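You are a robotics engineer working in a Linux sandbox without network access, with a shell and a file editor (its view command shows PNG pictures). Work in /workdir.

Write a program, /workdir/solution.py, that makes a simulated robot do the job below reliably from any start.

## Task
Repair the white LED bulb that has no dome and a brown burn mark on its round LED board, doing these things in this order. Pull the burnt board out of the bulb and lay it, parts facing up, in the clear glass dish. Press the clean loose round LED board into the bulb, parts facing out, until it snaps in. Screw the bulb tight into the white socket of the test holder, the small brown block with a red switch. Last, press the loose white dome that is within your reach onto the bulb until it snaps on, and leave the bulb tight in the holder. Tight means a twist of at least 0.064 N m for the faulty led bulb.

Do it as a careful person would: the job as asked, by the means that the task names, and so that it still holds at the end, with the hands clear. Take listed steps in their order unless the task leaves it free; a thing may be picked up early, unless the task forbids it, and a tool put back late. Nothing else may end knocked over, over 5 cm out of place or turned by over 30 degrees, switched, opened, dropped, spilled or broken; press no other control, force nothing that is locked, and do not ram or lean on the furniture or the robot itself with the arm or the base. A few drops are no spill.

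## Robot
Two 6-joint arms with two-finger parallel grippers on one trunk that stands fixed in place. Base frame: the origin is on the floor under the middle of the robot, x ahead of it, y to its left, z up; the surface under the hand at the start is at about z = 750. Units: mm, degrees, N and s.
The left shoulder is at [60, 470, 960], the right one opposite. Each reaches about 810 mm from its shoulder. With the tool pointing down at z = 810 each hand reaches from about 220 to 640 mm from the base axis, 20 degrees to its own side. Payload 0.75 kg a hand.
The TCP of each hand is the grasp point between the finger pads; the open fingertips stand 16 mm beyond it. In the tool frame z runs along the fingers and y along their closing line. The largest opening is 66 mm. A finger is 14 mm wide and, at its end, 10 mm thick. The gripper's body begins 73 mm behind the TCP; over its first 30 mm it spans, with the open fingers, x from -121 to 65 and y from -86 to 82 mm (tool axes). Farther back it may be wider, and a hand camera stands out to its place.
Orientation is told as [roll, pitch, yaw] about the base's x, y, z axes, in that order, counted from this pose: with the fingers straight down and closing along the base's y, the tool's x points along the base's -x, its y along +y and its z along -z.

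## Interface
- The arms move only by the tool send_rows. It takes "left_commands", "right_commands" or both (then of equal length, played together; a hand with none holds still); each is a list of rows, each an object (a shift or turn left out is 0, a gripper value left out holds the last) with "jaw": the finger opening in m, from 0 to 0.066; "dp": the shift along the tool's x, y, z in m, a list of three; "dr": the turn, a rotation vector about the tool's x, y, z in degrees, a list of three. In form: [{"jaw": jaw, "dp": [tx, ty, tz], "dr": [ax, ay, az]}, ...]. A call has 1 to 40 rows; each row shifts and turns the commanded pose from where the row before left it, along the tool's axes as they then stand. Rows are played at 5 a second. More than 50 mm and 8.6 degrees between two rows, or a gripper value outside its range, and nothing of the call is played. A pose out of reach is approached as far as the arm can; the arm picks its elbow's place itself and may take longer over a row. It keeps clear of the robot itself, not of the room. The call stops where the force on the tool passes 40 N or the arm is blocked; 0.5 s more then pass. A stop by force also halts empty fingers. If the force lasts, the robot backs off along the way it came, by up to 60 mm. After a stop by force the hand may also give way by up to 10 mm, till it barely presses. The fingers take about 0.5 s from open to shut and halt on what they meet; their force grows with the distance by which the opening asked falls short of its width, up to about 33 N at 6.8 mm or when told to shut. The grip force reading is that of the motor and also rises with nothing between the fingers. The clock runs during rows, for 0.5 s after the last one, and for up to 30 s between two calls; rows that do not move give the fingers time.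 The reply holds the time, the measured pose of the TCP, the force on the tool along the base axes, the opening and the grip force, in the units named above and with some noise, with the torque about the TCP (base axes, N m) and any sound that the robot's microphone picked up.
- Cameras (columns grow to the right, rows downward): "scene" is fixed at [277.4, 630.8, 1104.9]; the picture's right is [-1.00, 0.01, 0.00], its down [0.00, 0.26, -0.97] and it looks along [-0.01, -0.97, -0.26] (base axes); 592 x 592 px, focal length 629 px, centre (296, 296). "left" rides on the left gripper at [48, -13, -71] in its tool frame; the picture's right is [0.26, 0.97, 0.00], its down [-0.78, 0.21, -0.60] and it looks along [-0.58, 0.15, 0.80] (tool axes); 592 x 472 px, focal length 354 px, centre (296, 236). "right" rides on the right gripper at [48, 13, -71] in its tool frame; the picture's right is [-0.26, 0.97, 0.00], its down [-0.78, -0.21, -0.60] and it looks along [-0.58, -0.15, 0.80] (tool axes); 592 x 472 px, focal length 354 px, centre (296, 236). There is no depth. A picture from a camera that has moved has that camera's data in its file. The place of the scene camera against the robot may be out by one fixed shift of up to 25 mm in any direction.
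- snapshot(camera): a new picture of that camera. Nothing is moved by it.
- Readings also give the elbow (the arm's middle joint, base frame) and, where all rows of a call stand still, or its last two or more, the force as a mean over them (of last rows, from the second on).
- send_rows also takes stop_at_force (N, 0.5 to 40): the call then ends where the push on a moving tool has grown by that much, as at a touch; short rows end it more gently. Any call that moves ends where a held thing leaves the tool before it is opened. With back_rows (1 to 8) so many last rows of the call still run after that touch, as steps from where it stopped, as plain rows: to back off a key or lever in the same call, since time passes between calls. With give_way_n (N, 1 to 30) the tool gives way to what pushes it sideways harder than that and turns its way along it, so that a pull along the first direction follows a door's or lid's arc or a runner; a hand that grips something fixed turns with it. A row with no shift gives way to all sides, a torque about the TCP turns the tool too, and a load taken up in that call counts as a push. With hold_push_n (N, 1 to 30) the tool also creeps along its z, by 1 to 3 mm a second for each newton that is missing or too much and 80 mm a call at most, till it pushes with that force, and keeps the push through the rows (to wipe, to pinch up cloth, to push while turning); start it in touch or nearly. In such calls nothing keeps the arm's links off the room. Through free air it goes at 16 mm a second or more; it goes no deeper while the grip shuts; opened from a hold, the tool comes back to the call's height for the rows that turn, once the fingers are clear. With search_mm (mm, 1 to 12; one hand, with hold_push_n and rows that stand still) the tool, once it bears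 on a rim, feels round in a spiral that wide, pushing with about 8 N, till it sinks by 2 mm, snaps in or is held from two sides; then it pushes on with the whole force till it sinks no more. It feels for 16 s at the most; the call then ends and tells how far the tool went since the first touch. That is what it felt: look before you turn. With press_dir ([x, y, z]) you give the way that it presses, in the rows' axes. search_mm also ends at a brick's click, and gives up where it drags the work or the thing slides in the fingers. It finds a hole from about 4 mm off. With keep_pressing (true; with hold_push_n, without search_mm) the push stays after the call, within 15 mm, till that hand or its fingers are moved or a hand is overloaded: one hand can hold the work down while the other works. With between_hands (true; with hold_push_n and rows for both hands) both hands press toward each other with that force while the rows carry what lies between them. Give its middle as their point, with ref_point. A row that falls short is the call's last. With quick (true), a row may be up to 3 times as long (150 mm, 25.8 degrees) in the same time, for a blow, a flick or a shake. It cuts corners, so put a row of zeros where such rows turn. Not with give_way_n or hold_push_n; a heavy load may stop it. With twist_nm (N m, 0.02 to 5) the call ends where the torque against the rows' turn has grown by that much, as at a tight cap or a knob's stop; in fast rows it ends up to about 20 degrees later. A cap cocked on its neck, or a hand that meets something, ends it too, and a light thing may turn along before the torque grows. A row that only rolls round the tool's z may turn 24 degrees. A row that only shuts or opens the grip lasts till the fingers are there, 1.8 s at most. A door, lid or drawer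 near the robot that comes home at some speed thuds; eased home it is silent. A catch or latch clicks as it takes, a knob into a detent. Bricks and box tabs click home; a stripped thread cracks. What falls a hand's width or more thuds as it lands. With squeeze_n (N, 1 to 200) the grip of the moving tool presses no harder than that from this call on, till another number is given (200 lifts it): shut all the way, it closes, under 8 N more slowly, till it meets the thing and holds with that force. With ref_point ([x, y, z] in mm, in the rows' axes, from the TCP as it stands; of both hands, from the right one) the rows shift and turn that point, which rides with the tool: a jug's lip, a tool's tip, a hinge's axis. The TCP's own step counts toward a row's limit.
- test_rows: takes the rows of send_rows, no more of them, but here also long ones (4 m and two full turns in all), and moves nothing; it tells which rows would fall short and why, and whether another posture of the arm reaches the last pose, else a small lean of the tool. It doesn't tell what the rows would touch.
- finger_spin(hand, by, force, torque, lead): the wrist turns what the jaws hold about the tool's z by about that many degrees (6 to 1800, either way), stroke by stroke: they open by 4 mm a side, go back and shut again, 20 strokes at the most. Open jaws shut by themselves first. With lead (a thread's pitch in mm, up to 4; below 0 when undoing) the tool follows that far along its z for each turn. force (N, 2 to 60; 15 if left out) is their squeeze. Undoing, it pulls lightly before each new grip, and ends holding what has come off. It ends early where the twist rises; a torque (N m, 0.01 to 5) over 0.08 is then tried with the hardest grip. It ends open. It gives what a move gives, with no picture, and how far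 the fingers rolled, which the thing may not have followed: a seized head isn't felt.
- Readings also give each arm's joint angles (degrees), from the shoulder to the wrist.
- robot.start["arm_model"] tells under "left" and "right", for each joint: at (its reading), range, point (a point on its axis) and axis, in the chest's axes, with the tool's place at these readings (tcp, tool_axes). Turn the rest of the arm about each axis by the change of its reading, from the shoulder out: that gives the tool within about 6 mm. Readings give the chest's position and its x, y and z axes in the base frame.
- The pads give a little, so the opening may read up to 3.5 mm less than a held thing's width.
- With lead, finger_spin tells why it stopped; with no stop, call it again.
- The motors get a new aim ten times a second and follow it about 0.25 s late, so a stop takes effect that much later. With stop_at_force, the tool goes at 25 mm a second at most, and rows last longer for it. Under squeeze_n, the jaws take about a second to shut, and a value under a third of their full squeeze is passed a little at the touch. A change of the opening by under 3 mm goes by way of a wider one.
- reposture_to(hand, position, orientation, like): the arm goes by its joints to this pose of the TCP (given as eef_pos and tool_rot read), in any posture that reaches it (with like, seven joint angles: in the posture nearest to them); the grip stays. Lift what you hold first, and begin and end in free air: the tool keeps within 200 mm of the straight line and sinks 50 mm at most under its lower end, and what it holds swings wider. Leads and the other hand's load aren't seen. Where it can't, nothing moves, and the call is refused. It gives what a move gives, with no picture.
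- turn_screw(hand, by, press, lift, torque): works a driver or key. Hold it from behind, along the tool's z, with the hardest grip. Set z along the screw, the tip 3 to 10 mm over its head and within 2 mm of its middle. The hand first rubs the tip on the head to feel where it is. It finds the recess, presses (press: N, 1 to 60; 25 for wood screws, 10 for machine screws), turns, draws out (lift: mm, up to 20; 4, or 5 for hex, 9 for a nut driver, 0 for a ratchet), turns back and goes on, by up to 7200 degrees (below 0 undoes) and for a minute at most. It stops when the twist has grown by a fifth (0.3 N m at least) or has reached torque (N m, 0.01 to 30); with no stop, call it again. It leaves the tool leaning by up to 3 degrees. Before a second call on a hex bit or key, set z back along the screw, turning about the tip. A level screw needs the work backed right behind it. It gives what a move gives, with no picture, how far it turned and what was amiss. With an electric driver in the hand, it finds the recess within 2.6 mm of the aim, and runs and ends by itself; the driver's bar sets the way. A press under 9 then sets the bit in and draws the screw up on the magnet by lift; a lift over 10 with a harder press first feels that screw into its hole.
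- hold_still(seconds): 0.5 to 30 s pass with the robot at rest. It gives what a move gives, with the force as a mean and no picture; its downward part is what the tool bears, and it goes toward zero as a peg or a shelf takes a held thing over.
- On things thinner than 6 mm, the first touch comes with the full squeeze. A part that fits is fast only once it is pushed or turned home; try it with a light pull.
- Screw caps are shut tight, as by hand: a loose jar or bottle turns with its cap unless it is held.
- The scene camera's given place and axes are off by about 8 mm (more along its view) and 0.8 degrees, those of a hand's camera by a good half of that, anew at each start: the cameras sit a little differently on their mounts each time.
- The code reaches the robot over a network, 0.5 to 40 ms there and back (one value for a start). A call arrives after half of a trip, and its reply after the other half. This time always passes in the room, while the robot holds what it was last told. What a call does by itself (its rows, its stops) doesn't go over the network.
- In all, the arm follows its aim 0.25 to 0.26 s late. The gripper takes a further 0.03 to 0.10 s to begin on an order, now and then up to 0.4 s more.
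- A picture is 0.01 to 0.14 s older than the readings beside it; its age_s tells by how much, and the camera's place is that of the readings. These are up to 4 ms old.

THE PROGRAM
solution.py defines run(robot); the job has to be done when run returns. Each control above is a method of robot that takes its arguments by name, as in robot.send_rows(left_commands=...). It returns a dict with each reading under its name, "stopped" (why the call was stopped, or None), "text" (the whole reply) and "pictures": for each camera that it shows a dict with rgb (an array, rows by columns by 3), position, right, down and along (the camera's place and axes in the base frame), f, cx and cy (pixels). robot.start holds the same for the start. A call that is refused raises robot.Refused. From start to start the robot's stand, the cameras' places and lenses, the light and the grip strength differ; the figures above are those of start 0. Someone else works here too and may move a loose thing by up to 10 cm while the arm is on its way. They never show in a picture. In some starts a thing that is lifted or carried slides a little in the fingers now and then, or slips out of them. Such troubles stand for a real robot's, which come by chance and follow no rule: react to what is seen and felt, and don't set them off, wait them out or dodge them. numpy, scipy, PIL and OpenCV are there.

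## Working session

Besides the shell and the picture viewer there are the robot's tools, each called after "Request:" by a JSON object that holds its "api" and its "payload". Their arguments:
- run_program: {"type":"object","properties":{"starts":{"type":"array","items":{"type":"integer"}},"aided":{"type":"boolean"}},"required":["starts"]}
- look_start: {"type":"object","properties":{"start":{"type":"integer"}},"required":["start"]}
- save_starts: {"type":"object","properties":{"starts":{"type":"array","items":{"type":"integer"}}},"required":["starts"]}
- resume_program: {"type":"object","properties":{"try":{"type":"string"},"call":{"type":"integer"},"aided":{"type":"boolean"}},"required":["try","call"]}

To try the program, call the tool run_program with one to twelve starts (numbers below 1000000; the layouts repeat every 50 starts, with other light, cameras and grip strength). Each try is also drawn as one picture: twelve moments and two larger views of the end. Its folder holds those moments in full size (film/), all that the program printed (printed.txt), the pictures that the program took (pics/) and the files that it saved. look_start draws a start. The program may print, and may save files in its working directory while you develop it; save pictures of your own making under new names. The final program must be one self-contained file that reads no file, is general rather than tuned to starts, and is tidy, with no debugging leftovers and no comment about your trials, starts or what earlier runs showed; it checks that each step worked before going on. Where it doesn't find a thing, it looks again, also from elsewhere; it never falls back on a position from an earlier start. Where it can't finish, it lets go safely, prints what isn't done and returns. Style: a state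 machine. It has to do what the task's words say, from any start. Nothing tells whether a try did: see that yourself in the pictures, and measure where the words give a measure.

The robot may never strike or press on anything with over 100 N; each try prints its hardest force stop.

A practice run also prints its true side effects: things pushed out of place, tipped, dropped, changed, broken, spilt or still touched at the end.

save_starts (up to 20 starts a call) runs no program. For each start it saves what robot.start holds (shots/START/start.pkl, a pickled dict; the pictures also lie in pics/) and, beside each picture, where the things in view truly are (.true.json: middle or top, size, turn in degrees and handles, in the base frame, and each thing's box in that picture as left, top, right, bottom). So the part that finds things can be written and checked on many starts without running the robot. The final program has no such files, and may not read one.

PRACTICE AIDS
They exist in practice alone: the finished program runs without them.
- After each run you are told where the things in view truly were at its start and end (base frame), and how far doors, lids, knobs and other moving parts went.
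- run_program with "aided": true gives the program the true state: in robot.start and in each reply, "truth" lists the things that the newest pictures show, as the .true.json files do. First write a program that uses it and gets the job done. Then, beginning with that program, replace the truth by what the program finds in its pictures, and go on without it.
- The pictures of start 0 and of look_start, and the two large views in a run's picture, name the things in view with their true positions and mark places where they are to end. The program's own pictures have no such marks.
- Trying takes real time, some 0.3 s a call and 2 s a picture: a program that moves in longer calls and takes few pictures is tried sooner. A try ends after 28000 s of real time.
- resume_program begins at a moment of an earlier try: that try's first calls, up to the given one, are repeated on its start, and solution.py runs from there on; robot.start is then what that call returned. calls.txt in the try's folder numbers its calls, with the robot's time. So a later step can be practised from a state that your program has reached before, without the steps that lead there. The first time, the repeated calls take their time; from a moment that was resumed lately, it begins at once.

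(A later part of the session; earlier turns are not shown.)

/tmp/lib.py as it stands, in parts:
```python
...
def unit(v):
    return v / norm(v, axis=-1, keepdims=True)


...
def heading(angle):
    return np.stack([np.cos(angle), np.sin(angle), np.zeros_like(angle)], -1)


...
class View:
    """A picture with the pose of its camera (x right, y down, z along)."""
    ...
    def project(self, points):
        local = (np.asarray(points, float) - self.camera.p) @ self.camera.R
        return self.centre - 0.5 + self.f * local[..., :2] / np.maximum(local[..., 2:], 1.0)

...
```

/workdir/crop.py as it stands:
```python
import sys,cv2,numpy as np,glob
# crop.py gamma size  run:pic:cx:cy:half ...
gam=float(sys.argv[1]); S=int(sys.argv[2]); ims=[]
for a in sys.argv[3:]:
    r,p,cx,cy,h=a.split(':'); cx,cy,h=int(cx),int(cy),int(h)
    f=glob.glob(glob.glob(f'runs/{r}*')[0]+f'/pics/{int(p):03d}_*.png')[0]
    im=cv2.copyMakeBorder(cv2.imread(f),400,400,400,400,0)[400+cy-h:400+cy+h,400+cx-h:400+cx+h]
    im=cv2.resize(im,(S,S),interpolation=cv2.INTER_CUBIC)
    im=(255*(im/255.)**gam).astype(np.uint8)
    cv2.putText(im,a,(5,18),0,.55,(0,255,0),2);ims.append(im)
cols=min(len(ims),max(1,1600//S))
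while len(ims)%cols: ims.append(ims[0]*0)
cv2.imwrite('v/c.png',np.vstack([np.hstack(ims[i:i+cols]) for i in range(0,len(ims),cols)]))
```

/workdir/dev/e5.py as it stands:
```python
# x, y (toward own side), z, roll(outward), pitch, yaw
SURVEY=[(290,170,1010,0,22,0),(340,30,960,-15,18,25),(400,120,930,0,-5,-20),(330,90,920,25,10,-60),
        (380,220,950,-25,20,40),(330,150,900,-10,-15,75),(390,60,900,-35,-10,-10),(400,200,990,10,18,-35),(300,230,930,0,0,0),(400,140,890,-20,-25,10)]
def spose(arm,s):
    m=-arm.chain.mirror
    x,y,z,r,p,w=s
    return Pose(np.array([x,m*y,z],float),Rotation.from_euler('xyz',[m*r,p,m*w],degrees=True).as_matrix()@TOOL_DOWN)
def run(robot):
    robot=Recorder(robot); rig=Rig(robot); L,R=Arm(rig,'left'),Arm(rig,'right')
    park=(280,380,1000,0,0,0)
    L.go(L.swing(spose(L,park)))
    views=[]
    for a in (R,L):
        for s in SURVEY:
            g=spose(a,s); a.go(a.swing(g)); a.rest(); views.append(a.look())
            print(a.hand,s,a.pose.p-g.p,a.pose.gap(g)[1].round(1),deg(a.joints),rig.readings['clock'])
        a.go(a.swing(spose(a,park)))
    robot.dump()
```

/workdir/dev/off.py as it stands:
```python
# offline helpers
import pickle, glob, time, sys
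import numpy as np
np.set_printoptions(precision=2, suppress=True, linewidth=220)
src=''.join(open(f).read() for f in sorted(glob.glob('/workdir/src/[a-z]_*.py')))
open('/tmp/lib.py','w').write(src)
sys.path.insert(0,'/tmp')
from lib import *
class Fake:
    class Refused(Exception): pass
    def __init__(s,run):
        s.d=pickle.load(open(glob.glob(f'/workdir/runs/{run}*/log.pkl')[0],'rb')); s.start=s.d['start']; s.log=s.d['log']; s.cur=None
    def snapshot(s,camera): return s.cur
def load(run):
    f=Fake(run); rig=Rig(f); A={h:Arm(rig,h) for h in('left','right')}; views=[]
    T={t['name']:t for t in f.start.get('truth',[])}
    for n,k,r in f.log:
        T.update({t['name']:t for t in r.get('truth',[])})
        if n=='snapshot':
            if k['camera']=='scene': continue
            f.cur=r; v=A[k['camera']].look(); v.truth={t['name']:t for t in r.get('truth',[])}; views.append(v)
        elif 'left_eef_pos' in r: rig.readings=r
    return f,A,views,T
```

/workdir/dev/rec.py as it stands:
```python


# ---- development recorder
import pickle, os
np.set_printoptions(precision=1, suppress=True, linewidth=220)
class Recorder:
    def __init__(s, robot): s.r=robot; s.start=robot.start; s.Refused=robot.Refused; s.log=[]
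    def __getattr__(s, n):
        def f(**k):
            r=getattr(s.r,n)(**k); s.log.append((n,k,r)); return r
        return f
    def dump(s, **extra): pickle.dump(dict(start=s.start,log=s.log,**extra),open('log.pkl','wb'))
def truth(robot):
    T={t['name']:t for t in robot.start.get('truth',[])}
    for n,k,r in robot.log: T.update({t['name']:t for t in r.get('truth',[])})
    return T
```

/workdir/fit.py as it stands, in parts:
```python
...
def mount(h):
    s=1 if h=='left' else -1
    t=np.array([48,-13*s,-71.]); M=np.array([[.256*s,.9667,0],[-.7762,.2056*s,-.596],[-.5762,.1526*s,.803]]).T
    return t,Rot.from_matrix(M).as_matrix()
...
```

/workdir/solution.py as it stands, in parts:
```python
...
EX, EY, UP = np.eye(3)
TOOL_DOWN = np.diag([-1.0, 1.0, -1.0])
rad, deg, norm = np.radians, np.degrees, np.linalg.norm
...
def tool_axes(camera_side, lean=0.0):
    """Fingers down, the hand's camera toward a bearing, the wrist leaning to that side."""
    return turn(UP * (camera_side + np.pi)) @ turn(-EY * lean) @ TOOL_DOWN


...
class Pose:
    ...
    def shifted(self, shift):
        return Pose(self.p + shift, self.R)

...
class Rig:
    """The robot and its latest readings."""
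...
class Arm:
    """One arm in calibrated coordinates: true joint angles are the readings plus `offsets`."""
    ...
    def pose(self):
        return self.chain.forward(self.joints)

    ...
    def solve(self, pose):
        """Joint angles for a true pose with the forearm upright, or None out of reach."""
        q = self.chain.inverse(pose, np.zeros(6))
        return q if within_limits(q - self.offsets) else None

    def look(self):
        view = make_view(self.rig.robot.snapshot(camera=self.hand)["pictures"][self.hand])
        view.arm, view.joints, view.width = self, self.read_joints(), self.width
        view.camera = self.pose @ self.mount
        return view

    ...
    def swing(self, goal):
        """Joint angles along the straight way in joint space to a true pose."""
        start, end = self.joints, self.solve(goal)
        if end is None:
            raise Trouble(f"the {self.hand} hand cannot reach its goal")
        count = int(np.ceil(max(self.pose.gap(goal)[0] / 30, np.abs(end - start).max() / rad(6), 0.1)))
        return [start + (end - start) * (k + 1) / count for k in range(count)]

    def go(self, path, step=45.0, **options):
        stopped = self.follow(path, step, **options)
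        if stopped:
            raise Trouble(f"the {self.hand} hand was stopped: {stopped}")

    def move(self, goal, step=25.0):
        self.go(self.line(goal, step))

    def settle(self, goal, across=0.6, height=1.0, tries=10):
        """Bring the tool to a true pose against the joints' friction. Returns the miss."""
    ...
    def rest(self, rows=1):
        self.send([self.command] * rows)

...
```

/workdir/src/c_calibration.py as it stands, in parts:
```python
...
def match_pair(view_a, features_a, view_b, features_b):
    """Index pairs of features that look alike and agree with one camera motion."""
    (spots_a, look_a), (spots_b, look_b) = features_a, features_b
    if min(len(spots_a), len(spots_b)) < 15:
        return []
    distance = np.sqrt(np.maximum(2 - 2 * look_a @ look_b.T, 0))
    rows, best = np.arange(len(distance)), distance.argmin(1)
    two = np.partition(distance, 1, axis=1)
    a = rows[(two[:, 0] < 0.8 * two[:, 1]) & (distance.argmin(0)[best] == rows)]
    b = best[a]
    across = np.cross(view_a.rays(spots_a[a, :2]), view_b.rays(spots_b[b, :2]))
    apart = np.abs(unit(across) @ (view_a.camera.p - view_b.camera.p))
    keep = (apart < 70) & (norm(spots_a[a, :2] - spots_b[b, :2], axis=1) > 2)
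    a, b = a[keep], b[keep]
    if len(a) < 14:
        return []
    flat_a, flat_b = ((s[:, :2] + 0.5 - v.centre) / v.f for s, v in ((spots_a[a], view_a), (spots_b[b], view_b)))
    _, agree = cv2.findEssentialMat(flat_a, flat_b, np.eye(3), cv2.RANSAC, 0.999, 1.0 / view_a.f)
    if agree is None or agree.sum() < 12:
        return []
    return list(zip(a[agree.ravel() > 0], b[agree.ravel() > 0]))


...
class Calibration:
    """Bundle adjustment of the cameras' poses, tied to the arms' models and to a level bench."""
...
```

View /workdir/v/m.png

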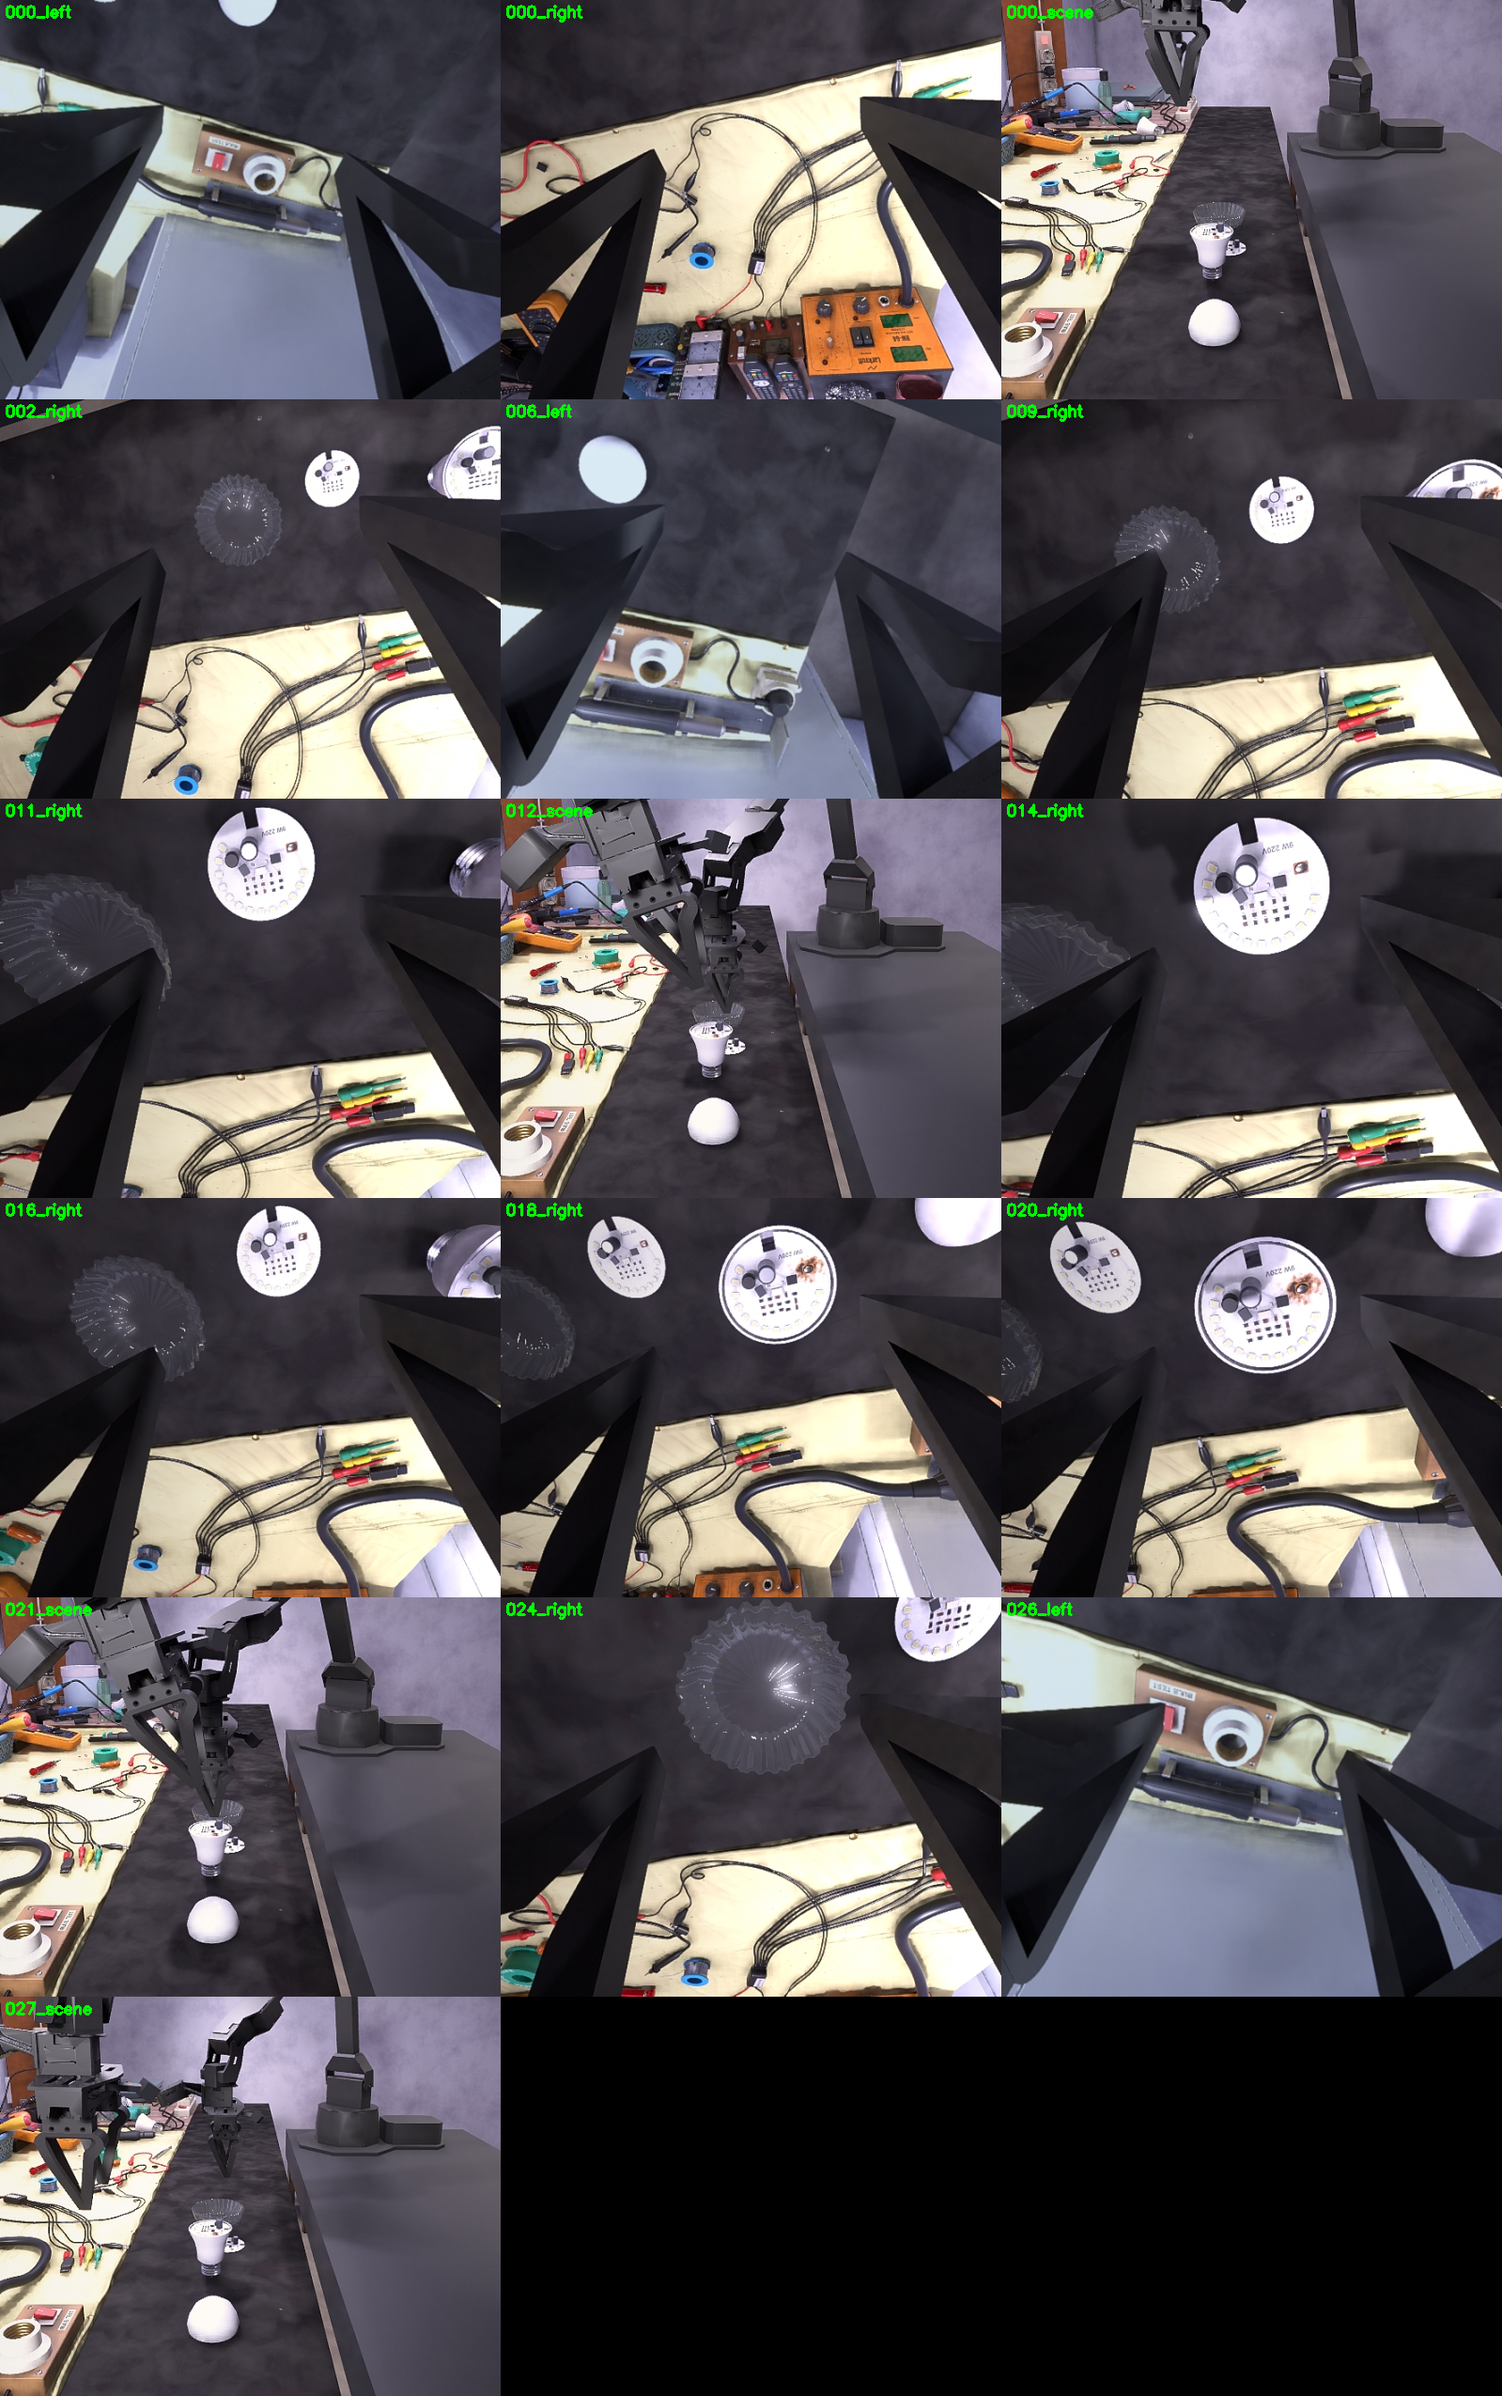

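```bash
cd /workdir && python3 crop.py 1.0 780 004_start0:27:250:425:50 004_start0:20:315:125:95 004_start0:14:315:105:95 004_start0:26:280:160:95 && cat runs/004_start0/pics/027_scene.json
```

```text
{"position": [277.4, 630.8, 1104.9], "right": [-0.9999, 0.0108, 0.0], "down": [0.0028, 0.26, -0.9656], "along": [-0.0104, -0.9655, -0.26], "f": 628.6, "cx": 296.0, "cy": 296.0, "age_s": 0.024}
```

View /workdir/v/c.png

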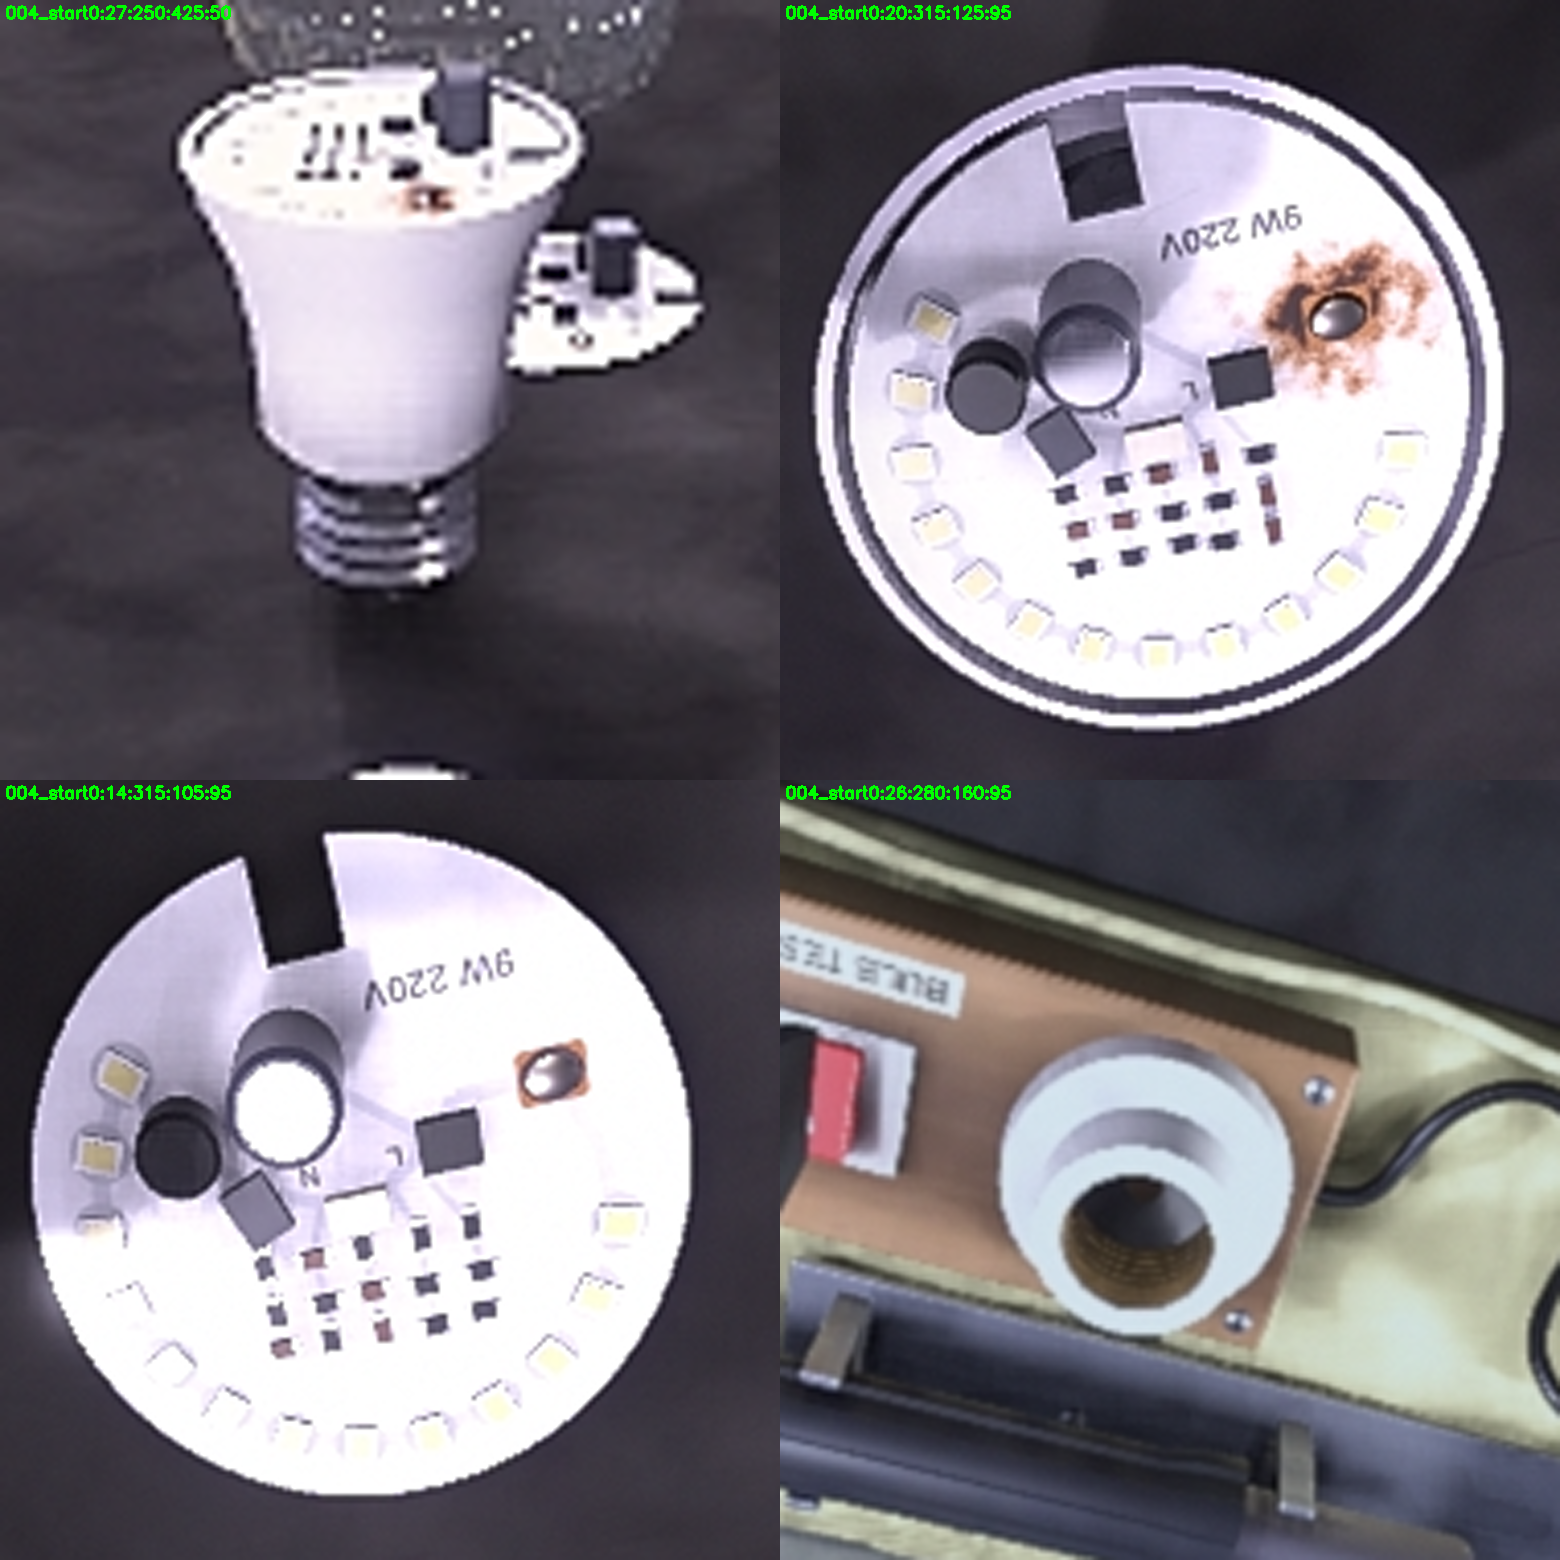

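```bash
cd /workdir && python3 - <<'EOF'
s=open('src/c_calibration.py').read()
s=s.replace("cv2.RANSAC, 0.999, 1.0 / view_a.f)","cv2.USAC_FAST, 0.999, 1.0 / view_a.f, 300)")
open('src/c_calibration.py','w').write(s)
EOF
cat > dev/e6.py <<'EOF'
SURVEY=[(290,170,1010,0,22,0),(340,30,960,-15,18,25),(400,120,930,0,-5,-20),(330,90,920,25,10,-60),
        (380,220,950,-25,20,40),(330,150,900,-10,5,65),(390,60,900,-35,0,-10),(400,200,990,10,25,-35),(300,230,930,0,0,0),(400,140,890,-20,-25,10)]
def spose(arm,s):
    m=-arm.chain.mirror
    x,y,z,r,p,w=s
    return Pose(np.array([x,m*y,z],float),Rotation.from_euler('xyz',[m*r,p,m*w],degrees=True).as_matrix()@TOOL_DOWN)
def run(robot):
    print(os.path.exists('/workdir/dev/e5.py'),os.getcwd())
    robot=Recorder(robot); rig=Rig(robot); L,R=Arm(rig,'left'),Arm(rig,'right')
    park=(280,380,1000,0,0,0)
    L.go(L.swing(spose(L,park)))
    views=[]
    for a in (R,L):
        for s in SURVEY:
            g=spose(a,s); a.go(a.swing(g)); a.rest(); views.append(a.look())
        a.go(a.swing(spose(a,park)))
    c=Calibration([L,R],views)
    print('table',c.table,deg(L.offsets),deg(R.offsets),L.mount.p,R.mount.p)
    T=truth(robot); close=[]
    def see(a,name,dz,side,lean,back,settle=False):
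        p=np.array(T[name]['centre'],float); p[2]=dz+c.table
        Rm=tool_axes(rad(side),rad(lean)); g=Pose(p-Rm@[3.5,0,back],Rm)
        if a.solve(g) is None: print('unreachable',name,side,lean); return
        up=g.shifted(UP*max(0,900-g.p[2]))
        if norm(a.pose.p[:2]-g.p[:2])>70:
            a.move(a.pose.shifted(UP*max(0,900-a.pose.p[2])),40); a.go(a.swing(up))
        a.go(a.swing(g))
        if settle:
            n=len(robot.log); print(name,a.settle(g),len(robot.log)-n,deg(a.bias).round(2))
        a.rest(); v=a.look(); v.name=name; close.append(v)
    for name,dz in (('glass dish',10),('new led board',2),('faulty led bulb',73)):
        see(R,name,dz,-80,15,60,True); see(R,name,dz,-140,25,70); see(R,name,dz,-90,35,70); see(R,name,dz,-150,5,130)
    R.move(R.pose.shifted(UP*30)); R.go(R.swing(spose(R,park)))
    for name,dz in (('faulty led bulb',73),('bulb diffuser',30)):
        see(L,name,dz,120,5,60,True); see(L,name,dz,130,35,80); see(L,name,dz,70,20,90)
    T['s']=dict(centre=np.array(T['bulb test holder']['centre'])+[0,30,0])
    see(L,'s',50,150,8,70,True); see(L,'s',50,100,20,80); see(L,'s',50,180,25,90); see(L,'s',50,170,25,190)
    for s in [(330,200,1000,0,-40,0),(330,330,1020,0,-40,0),(300,200,1020,0,10,150),(300,100,960,0,10,150)]:
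        g=spose(L,s)
        if s[5]==150: g=Pose(g.p,tool_axes(rad(20),0))
        if L.solve(g) is None: print('no',s); continue
        L.go(L.swing(g)); L.rest(); v=L.look(); v.name='room'; close.append(v)
    for v in views+close: v.hand=v.arm.hand; v.mount=v.arm.mount; v.arm=None
    pickle.dump(dict(table=c.table,T=T,points=c.points,off=dict(left=L.offsets,right=R.offsets),
        views=[{k:(x if not isinstance(x,Pose) else (x.p,x.R)) for k,x in v.__dict__.items()} for v in views+close]),open('views.pkl','wb'))
EOF
cat src/[abc]_*.py dev/rec.py dev/e6.py > solution.py; python3 -c "import ast;ast.parse(open('solution.py').read())"
```

```text
(no output)
```

Request:
{"api": "run_program", "payload": {"starts": [0], "aided": true}}

```text
start 0: the program ran to its end; ended at 239 s after 185 calls; force stops 0; side effects: none; picture: runs/009_start0/film.png
truly, at the start (base frame, mm): faulty led bulb middle [320.0, -50.0, 786.0], turned -90.0 degrees; faulty led board middle [320.0, -50.0, 827.0], turned -90.0 degrees; glass dish middle [320.0, -250.0, 763.0], turned -90.0 degrees; bulb test holder middle [497.0, 120.0, 775.0], turned -90.0 degrees; bulb diffuser middle [310.0, 70.0, 768.0], turned -90.0 degrees; black crocodile clip middle [473.0, -139.0, 754.0], turned 176.0 degrees; new led board middle [300.0, -150.0, 757.0], turned -90.0 degrees; green hook clip lead middle [571.0, -250.0, 752.0]; green hook clip middle [489.0, -95.0, 753.0], turned 99.0 degrees; yellow hook clip lead middle [575.0, -247.0, 752.0]; bulb test switch middle [496.0, 86.0, 778.0], turned to -12.0 degrees (shut -12.0, open 12.0); red hook clip middle [515.0, -104.0, 753.0], turned 103.0 degrees; yellow hook clip middle [501.0, -93.0, 753.0], turned 96.0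 degrees; red hook clip lead middle [584.0, -249.0, 752.0]; black tester clip middle [546.0, -390.0, 755.0], turned -56.0 degrees; black crocodile clip lead middle [591.0, -233.0, 753.0]
truly, at the end (base frame, mm): faulty led bulb middle [320.0, -50.0, 786.0], turned -90.0 degrees; faulty led board middle [320.0, -50.0, 827.0], turned -90.0 degrees; glass dish middle [320.0, -249.0, 763.0], turned -91.0 degrees; bulb test holder middle [497.0, 120.0, 775.0], turned -90.0 degrees; bulb diffuser middle [310.0, 70.0, 768.0], turned -90.0 degrees; bulb test switch middle [496.0, 86.0, 778.0], turned to -12.0 degrees (shut -12.0, open 12.0); bulb test holder cord middle [491.0, 229.0, 767.0]; new led board middle [300.0, -150.0, 757.0], turned -90.0 degrees; green hook clip middle [489.0, -95.0, 753.0], turned 99.0 degrees; yellow hook clip middle [501.0, -93.0, 753.0], turned 96.0 degrees; usb lead socket middle [527.0, -76.0, 754.0], turned 95.0 degrees; red tester clip middle [534.0, -448.0, 755.0], turned -98.0 degrees; black tester clip middle [546.0, -390.0, 755.0], turned -56.0 degrees; black crocodile clip middle [473.0, -139.0, 754.0], turned 176.0 degrees; red hook clip middle [515.0, -104.0, 753.0], turned 103.0 degrees; red probe plug middle [545.0, -476.0, 754.0], turned -98.0 degrees
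truly, parts that move: bulb test switch turns from -12 (shut) to 12 (open) degrees: -12 at the start, -12 to -12 on the way, -12 at the end
True /workdir/runs/009_start0
table 748.5841983592785 [-0.9  0.5 -0.2  0.7 -1.8 -2.5] [-0.1  0.3  0.  -1.4  1.  -0.4] [ 49.5 -14.7 -81.8] [ 44.7   9.7 -72.7]
glass dish [1.2 0.4 0.5] 10 [-0.  -0.1  0.1  0.3 -0.2 -0.1]
new led board [-0.1 -0.4 -0.6] 4 [ 0.2 -0.1 -0.5  0.4  0.1 -0.2]
faulty led bulb [-0.3 -0.2  0.9] 3 [ 0.2 -0.7  0.3  0.5 -0.3 -0.1]
faulty led bulb [-0.4 -0.3 -0.7] 8 [ 0.1 -0.9 -0.  -0.2  0.   0.2]
bulb diffuser [0.3 0.  0.1] 5 [ 0.  -0.3 -0.2  0.1  0.  -0.3]
s [ 0.3  0.1 -0.4] 0 [ 0.  -0.3 -0.2  0.1  0.  -0.3]
```

```bash
cd /workdir && head -5 runs/009_start0/calls.txt; ls runs/009_start0/pics/*.png | tail -27 | head -1; python3 - <<'EOF'
import pickle,cv2,numpy as np
d=pickle.load(open('runs/009_start0/views.pkl','rb'))
ims=[]
for i,v in enumerate(d['views']):
    if i<20: continue
    im=cv2.resize(v['rgb'][...,::-1],None,fx=.55,fy=.55,interpolation=cv2.INTER_AREA).copy(); cv2.putText(im,str(i),(5,18),0,.55,(0,255,0),2); ims.append(im)
while len(ims)%5: ims.append(ims[0]*0)
cv2.imwrite('v/m.png',np.vstack([np.hstack(ims[i:i+5]) for i in range(0,len(ims),5)]))
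EOF
```

```text
1 2.9 s send_rows
2 4.5 s send_rows
3 5.2 s send_rows
4 5.2 s snapshot
5 7.0 s send_rows
runs/009_start0/pics/073_left.png
```

View /workdir/v/m.png

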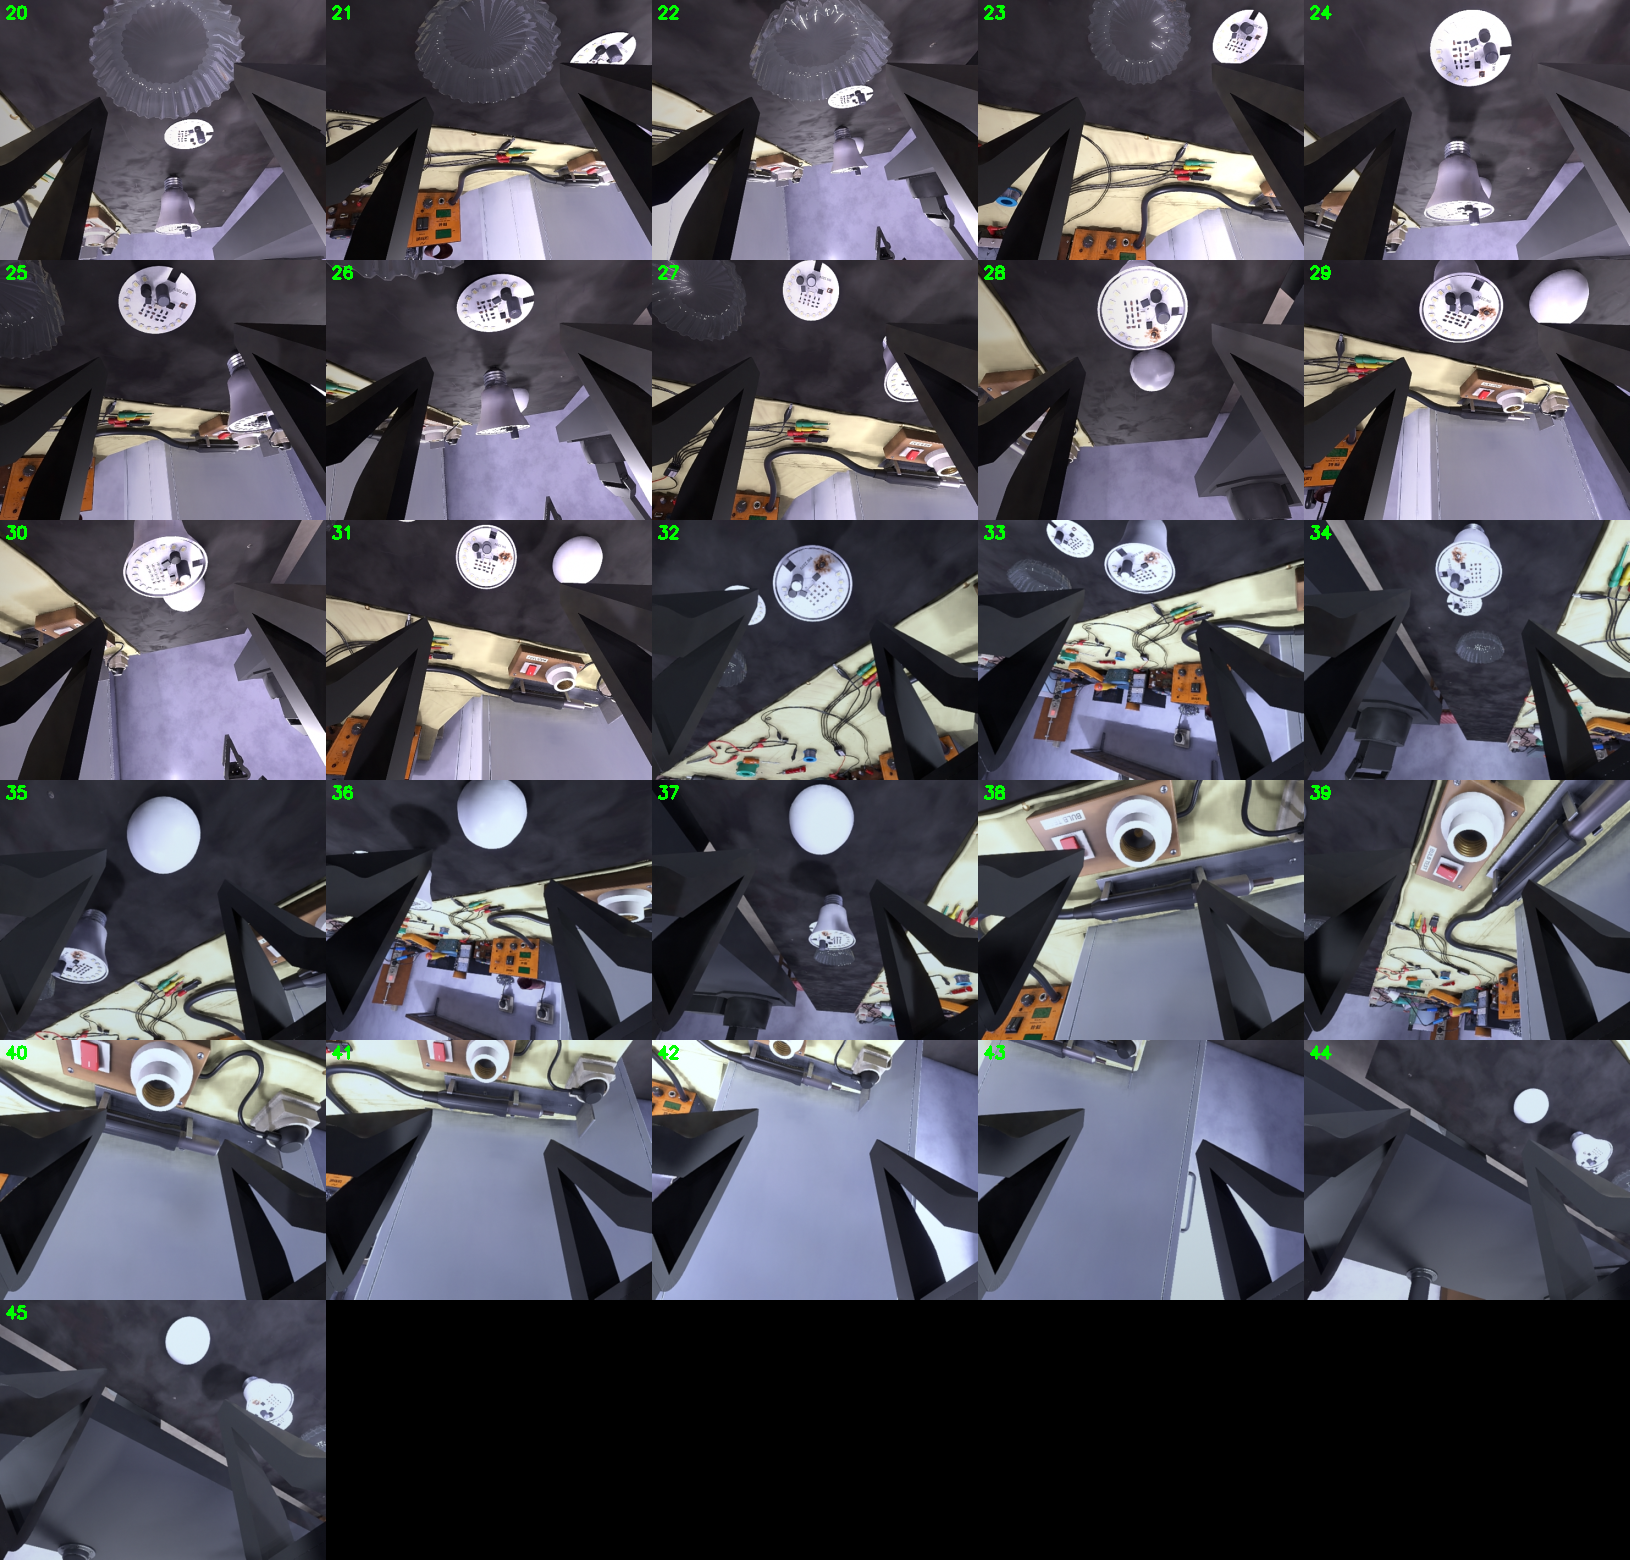

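```bash
cd /workdir && cat >> dev/off.py <<'EOF'
class FArm:
    pass
def loadv(run):
    d=pickle.load(open(glob.glob(f'/workdir/runs/{run}*/views.pkl')[0],'rb')); V=[]
    for x in d['views']:
        a=FArm(); a.mount=Pose(*x['mount']); a.hand=x['hand']
        v=View(x['rgb'],x['f'],x['centre'],Pose(*x['camera']),a,x['joints'],x['width']); v.name=x.get('name'); V.append(v)
    return d,V
def rect(v,c,half,res,R=np.eye(3)):
    g=np.arange(-half,half,res)+res/2
    P=c+(g[None,:,None]*R[:,0]-g[:,None,None]*R[:,1])
    m=v.project(P).astype(np.float32)
    return cv2.remap(v.rgb,m[...,0],m[...,1],cv2.INTER_CUBIC)
def sheet(ims,cols,name='v/m.png'):
    ims=list(ims)
    while len(ims)%cols: ims.append(ims[0]*0)
    cv2.imwrite('/workdir/'+name,np.vstack([np.hstack(ims[i:i+cols]) for i in range(0,len(ims),cols)])[...,::-1])
def grid(im,half,res,step=5):
    im=im.copy(); n=im.shape[0]
    for k in range(-int(half//step),int(half//step)+1):
        p=int(round(n/2+k*step/res)); col=(255,0,0) if k==0 else (0,200,0)
        if 0<=p<n: im[p,::3]=col; im[::3,p]=col
    return im
def zoom(v,c,half,size,curves=(),gamma=1):
    u=v.project(c); s=size/(2*half); o=np.round(u-half).astype(int)
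    im=cv2.warpAffine(v.rgb,np.array([[s,0,(-o[0]+.5)*s-.5],[0,s,(-o[1]+.5)*s-.5]]),(size,size),flags=cv2.INTER_CUBIC)
    im=(255*(im/255.)**gamma).astype(np.uint8)
    for P in curves:
        for p in (v.project(P)-o+.5)*s-.5: cv2.circle(im,tuple(np.round(p).astype(int)),1,(255,0,0),-1)
    return im
EOF
cat > t.py <<'EOF'
import sys; sys.path.insert(0,'dev')
from off import *
d,V=loadv('009_start0')
def circ(c,r,n=72): return c+r*heading(np.arange(n)*2*np.pi/n)
def fitc(views,x0,sign=1,rng=(6,3,2,2)):
    x=np.array(x0,float)
    for R_ in rng:
        obs=[]
        for v in views:
            g=cv2.GaussianBlur(v.rgb.mean(2).astype(np.float32),(0,0),.6)
            p=v.project(circ(x[:3],x[3])); n=unit(v.project(circ(x[:3],x[3]+.1))-p)
            t=unit(np.roll(p,1,0)-np.roll(p,-1,0)); nn=np.c_[t[:,1],-t[:,0]]; n=nn*np.sign((nn*n).sum(1))[:,None]
            s=np.arange(-R_,R_+.01,.25); S=p[:,None]+s[None,:,None]*n[:,None]
            pr=ndimage.map_coordinates(g,[S[...,1],S[...,0]],order=3,mode='nearest'); dd=-sign*np.gradient(pr,axis=1)*4
            k=dd.argmax(1); ok=(dd.max(1)>15)&(k>0)&(k<len(s)-1)&(p[:,1]>3)
            obs.append((p+s[k][:,None]*n,n,ok))
        f=lambda x:np.concatenate([(((v.project(circ(x[:3],x[3]))-q)*n).sum(1))[ok] for v,(q,n,ok) in zip(views,obs)])
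        r=least_squares(f,x,loss='cauchy',f_scale=.5); x=r.x
    print(x,len(r.fun),np.median(abs(r.fun)));return x
t=d['table']
nb=fitc(V[24:28],[300,-150,t+1.5,26.3])
rim=fitc(V[28:32],[320,-50,t+73,29.5]); fitc(V[32:35],[320,-50,t+73,29.5])
fitc(V[28:32],rim-[0,0,0,1.3],-1,(2,1.5,1.5)); bb=fitc(V[28:32],rim-[0,0,1.5,2.7],1,(2,1.5,1.5))
so=fitc(V[38:42],[497,150,t+50,19.5]); si=fitc(V[38:42],[497,150,t+50,14],-1); fl=fitc(V[38:42],[497,150,t+32,29])
sheet([grid(rect(V[i],c[:3],30,.12),30,.12) for i,c in((24,nb),(25,nb),(27,nb),(28,bb),(31,bb),(32,bb))],3)
EOF
python3 t.py
```

```text
[ 298.69 -154.4   750.76   26.46] 273 0.25641505900805606
[319.84 -53.35 821.63  28.13] 186 0.6331815712414113
[319.45 -51.6  822.02  27.79] 132 0.5670656108155705
[319.89 -54.49 821.24  27.64] 277 0.26515353731163666
[319.91 -54.45 820.05  26.52] 263 0.2524790957562123
[498.9  144.33 798.13  19.46] 200 0.24348447175197133
[498.93 144.36 797.83  14.05] 288 0.24404283617188685
[497.2  149.21 781.13  28.83] 61 0.5829936460804278
```

View /workdir/v/m.png

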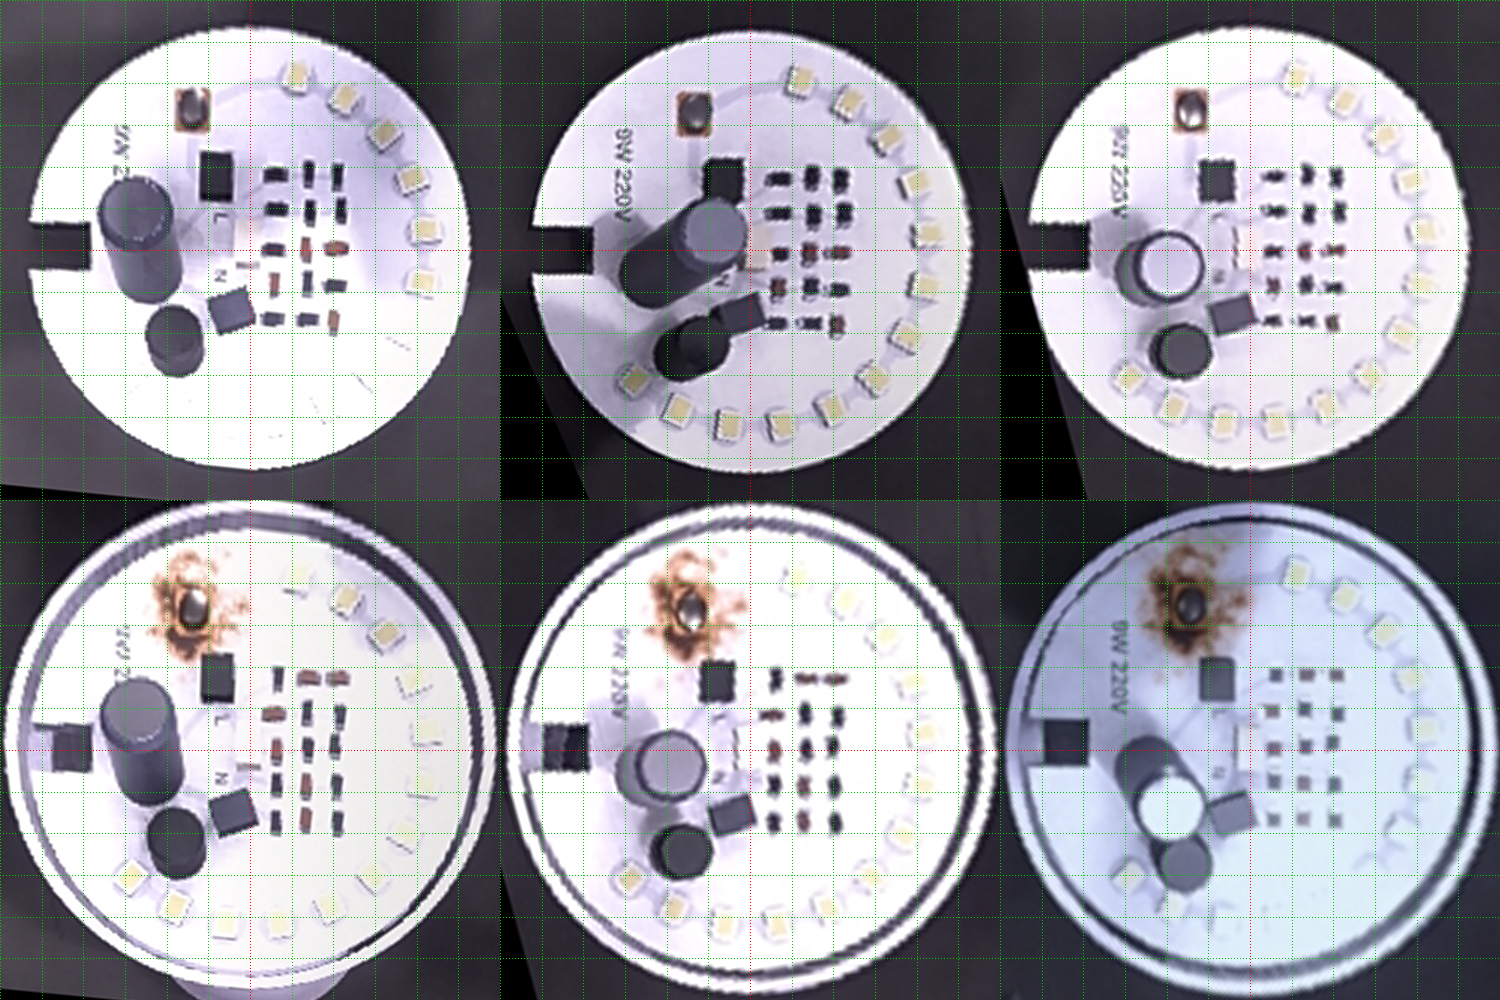

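```bash
cd /workdir && cat > t.py <<'EOF'
import sys; sys.path.insert(0,'dev')
from off import *
d,V=loadv('009_start0')
def circ(c,r,n=48): return np.array(c)+r*heading(np.arange(n)*2*np.pi/n)
nb=np.array([298.69,-154.4,750.76]); B=np.array([319.9,-54.5,748.6]); S=np.array([498.9,144.35,748.2])
def tri(items):
    A=0;b=0
    for v,p in items:
        r=unit(p-v.camera.p); M=np.eye(3)-np.outer(r,r); A=A+M; b=b+M@v.camera.p
    return np.linalg.solve(A,b)
px=lambda c,x,y:c+np.array([(x-250)*.12,-(y-250)*.12,0])
print('cap top',tri([(V[24],px(nb,135,213)),(V[25],px(nb,210,233)),(V[27],px(nb,168,265))])-nb)
print('ind top',tri([(V[24],px(nb,173,333)),(V[25],px(nb,200,341)),(V[27],px(nb,182,351))])-nb)
ims=[]
cv=[circ(nb+[-11.7,-2.3,h],4,24) for h in(0,12.3)]+[circ(nb+[-9,-11.8,h],3.3,20) for h in (0,4.5)]
ims+=[zoom(V[i],nb+[-8,-4,4],35,500,cv) for i in(25,26)]
prof=[(0,4),(5,13),(22,13),(24,15),(28,18),(42,18.5),(50,20),(58,22.5),(66,26),(73,29)]
cv=[circ(B+[0,0,h],r) for h,r in prof]
ims+=[zoom(V[i],B+[0,0,36],s,500,cv,.7) for i,s in((24,95),(26,75),(35,80))]
D=np.array([310.3,65.5,748.6])
cv=[circ(D+[0,0,8+29*np.sin(a)],29*np.cos(a)) for a in rad([0,25,50,70,85])]+[circ(D,27.5)]
ims+=[zoom(V[i],D+[0,0,18],s,500,cv,1.5) for i,s in((28,50),(29,70),(36,80),(35,85))]
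cv=[circ(S+[0,0,h],r) for h,r in((50,19.5),(50,14),(31,19.5),(31,28),(22,28))]
ims+=[zoom(V[i],S+[0,0,35],s,500,cv) for i,s in((29,50),(39,85),(38,85))]
sheet(ims,4)
EOF
python3 t.py
```

```text
cap top [-12.08  -2.7   11.25]
ind top [ -8.86 -12.23   4.34]
```

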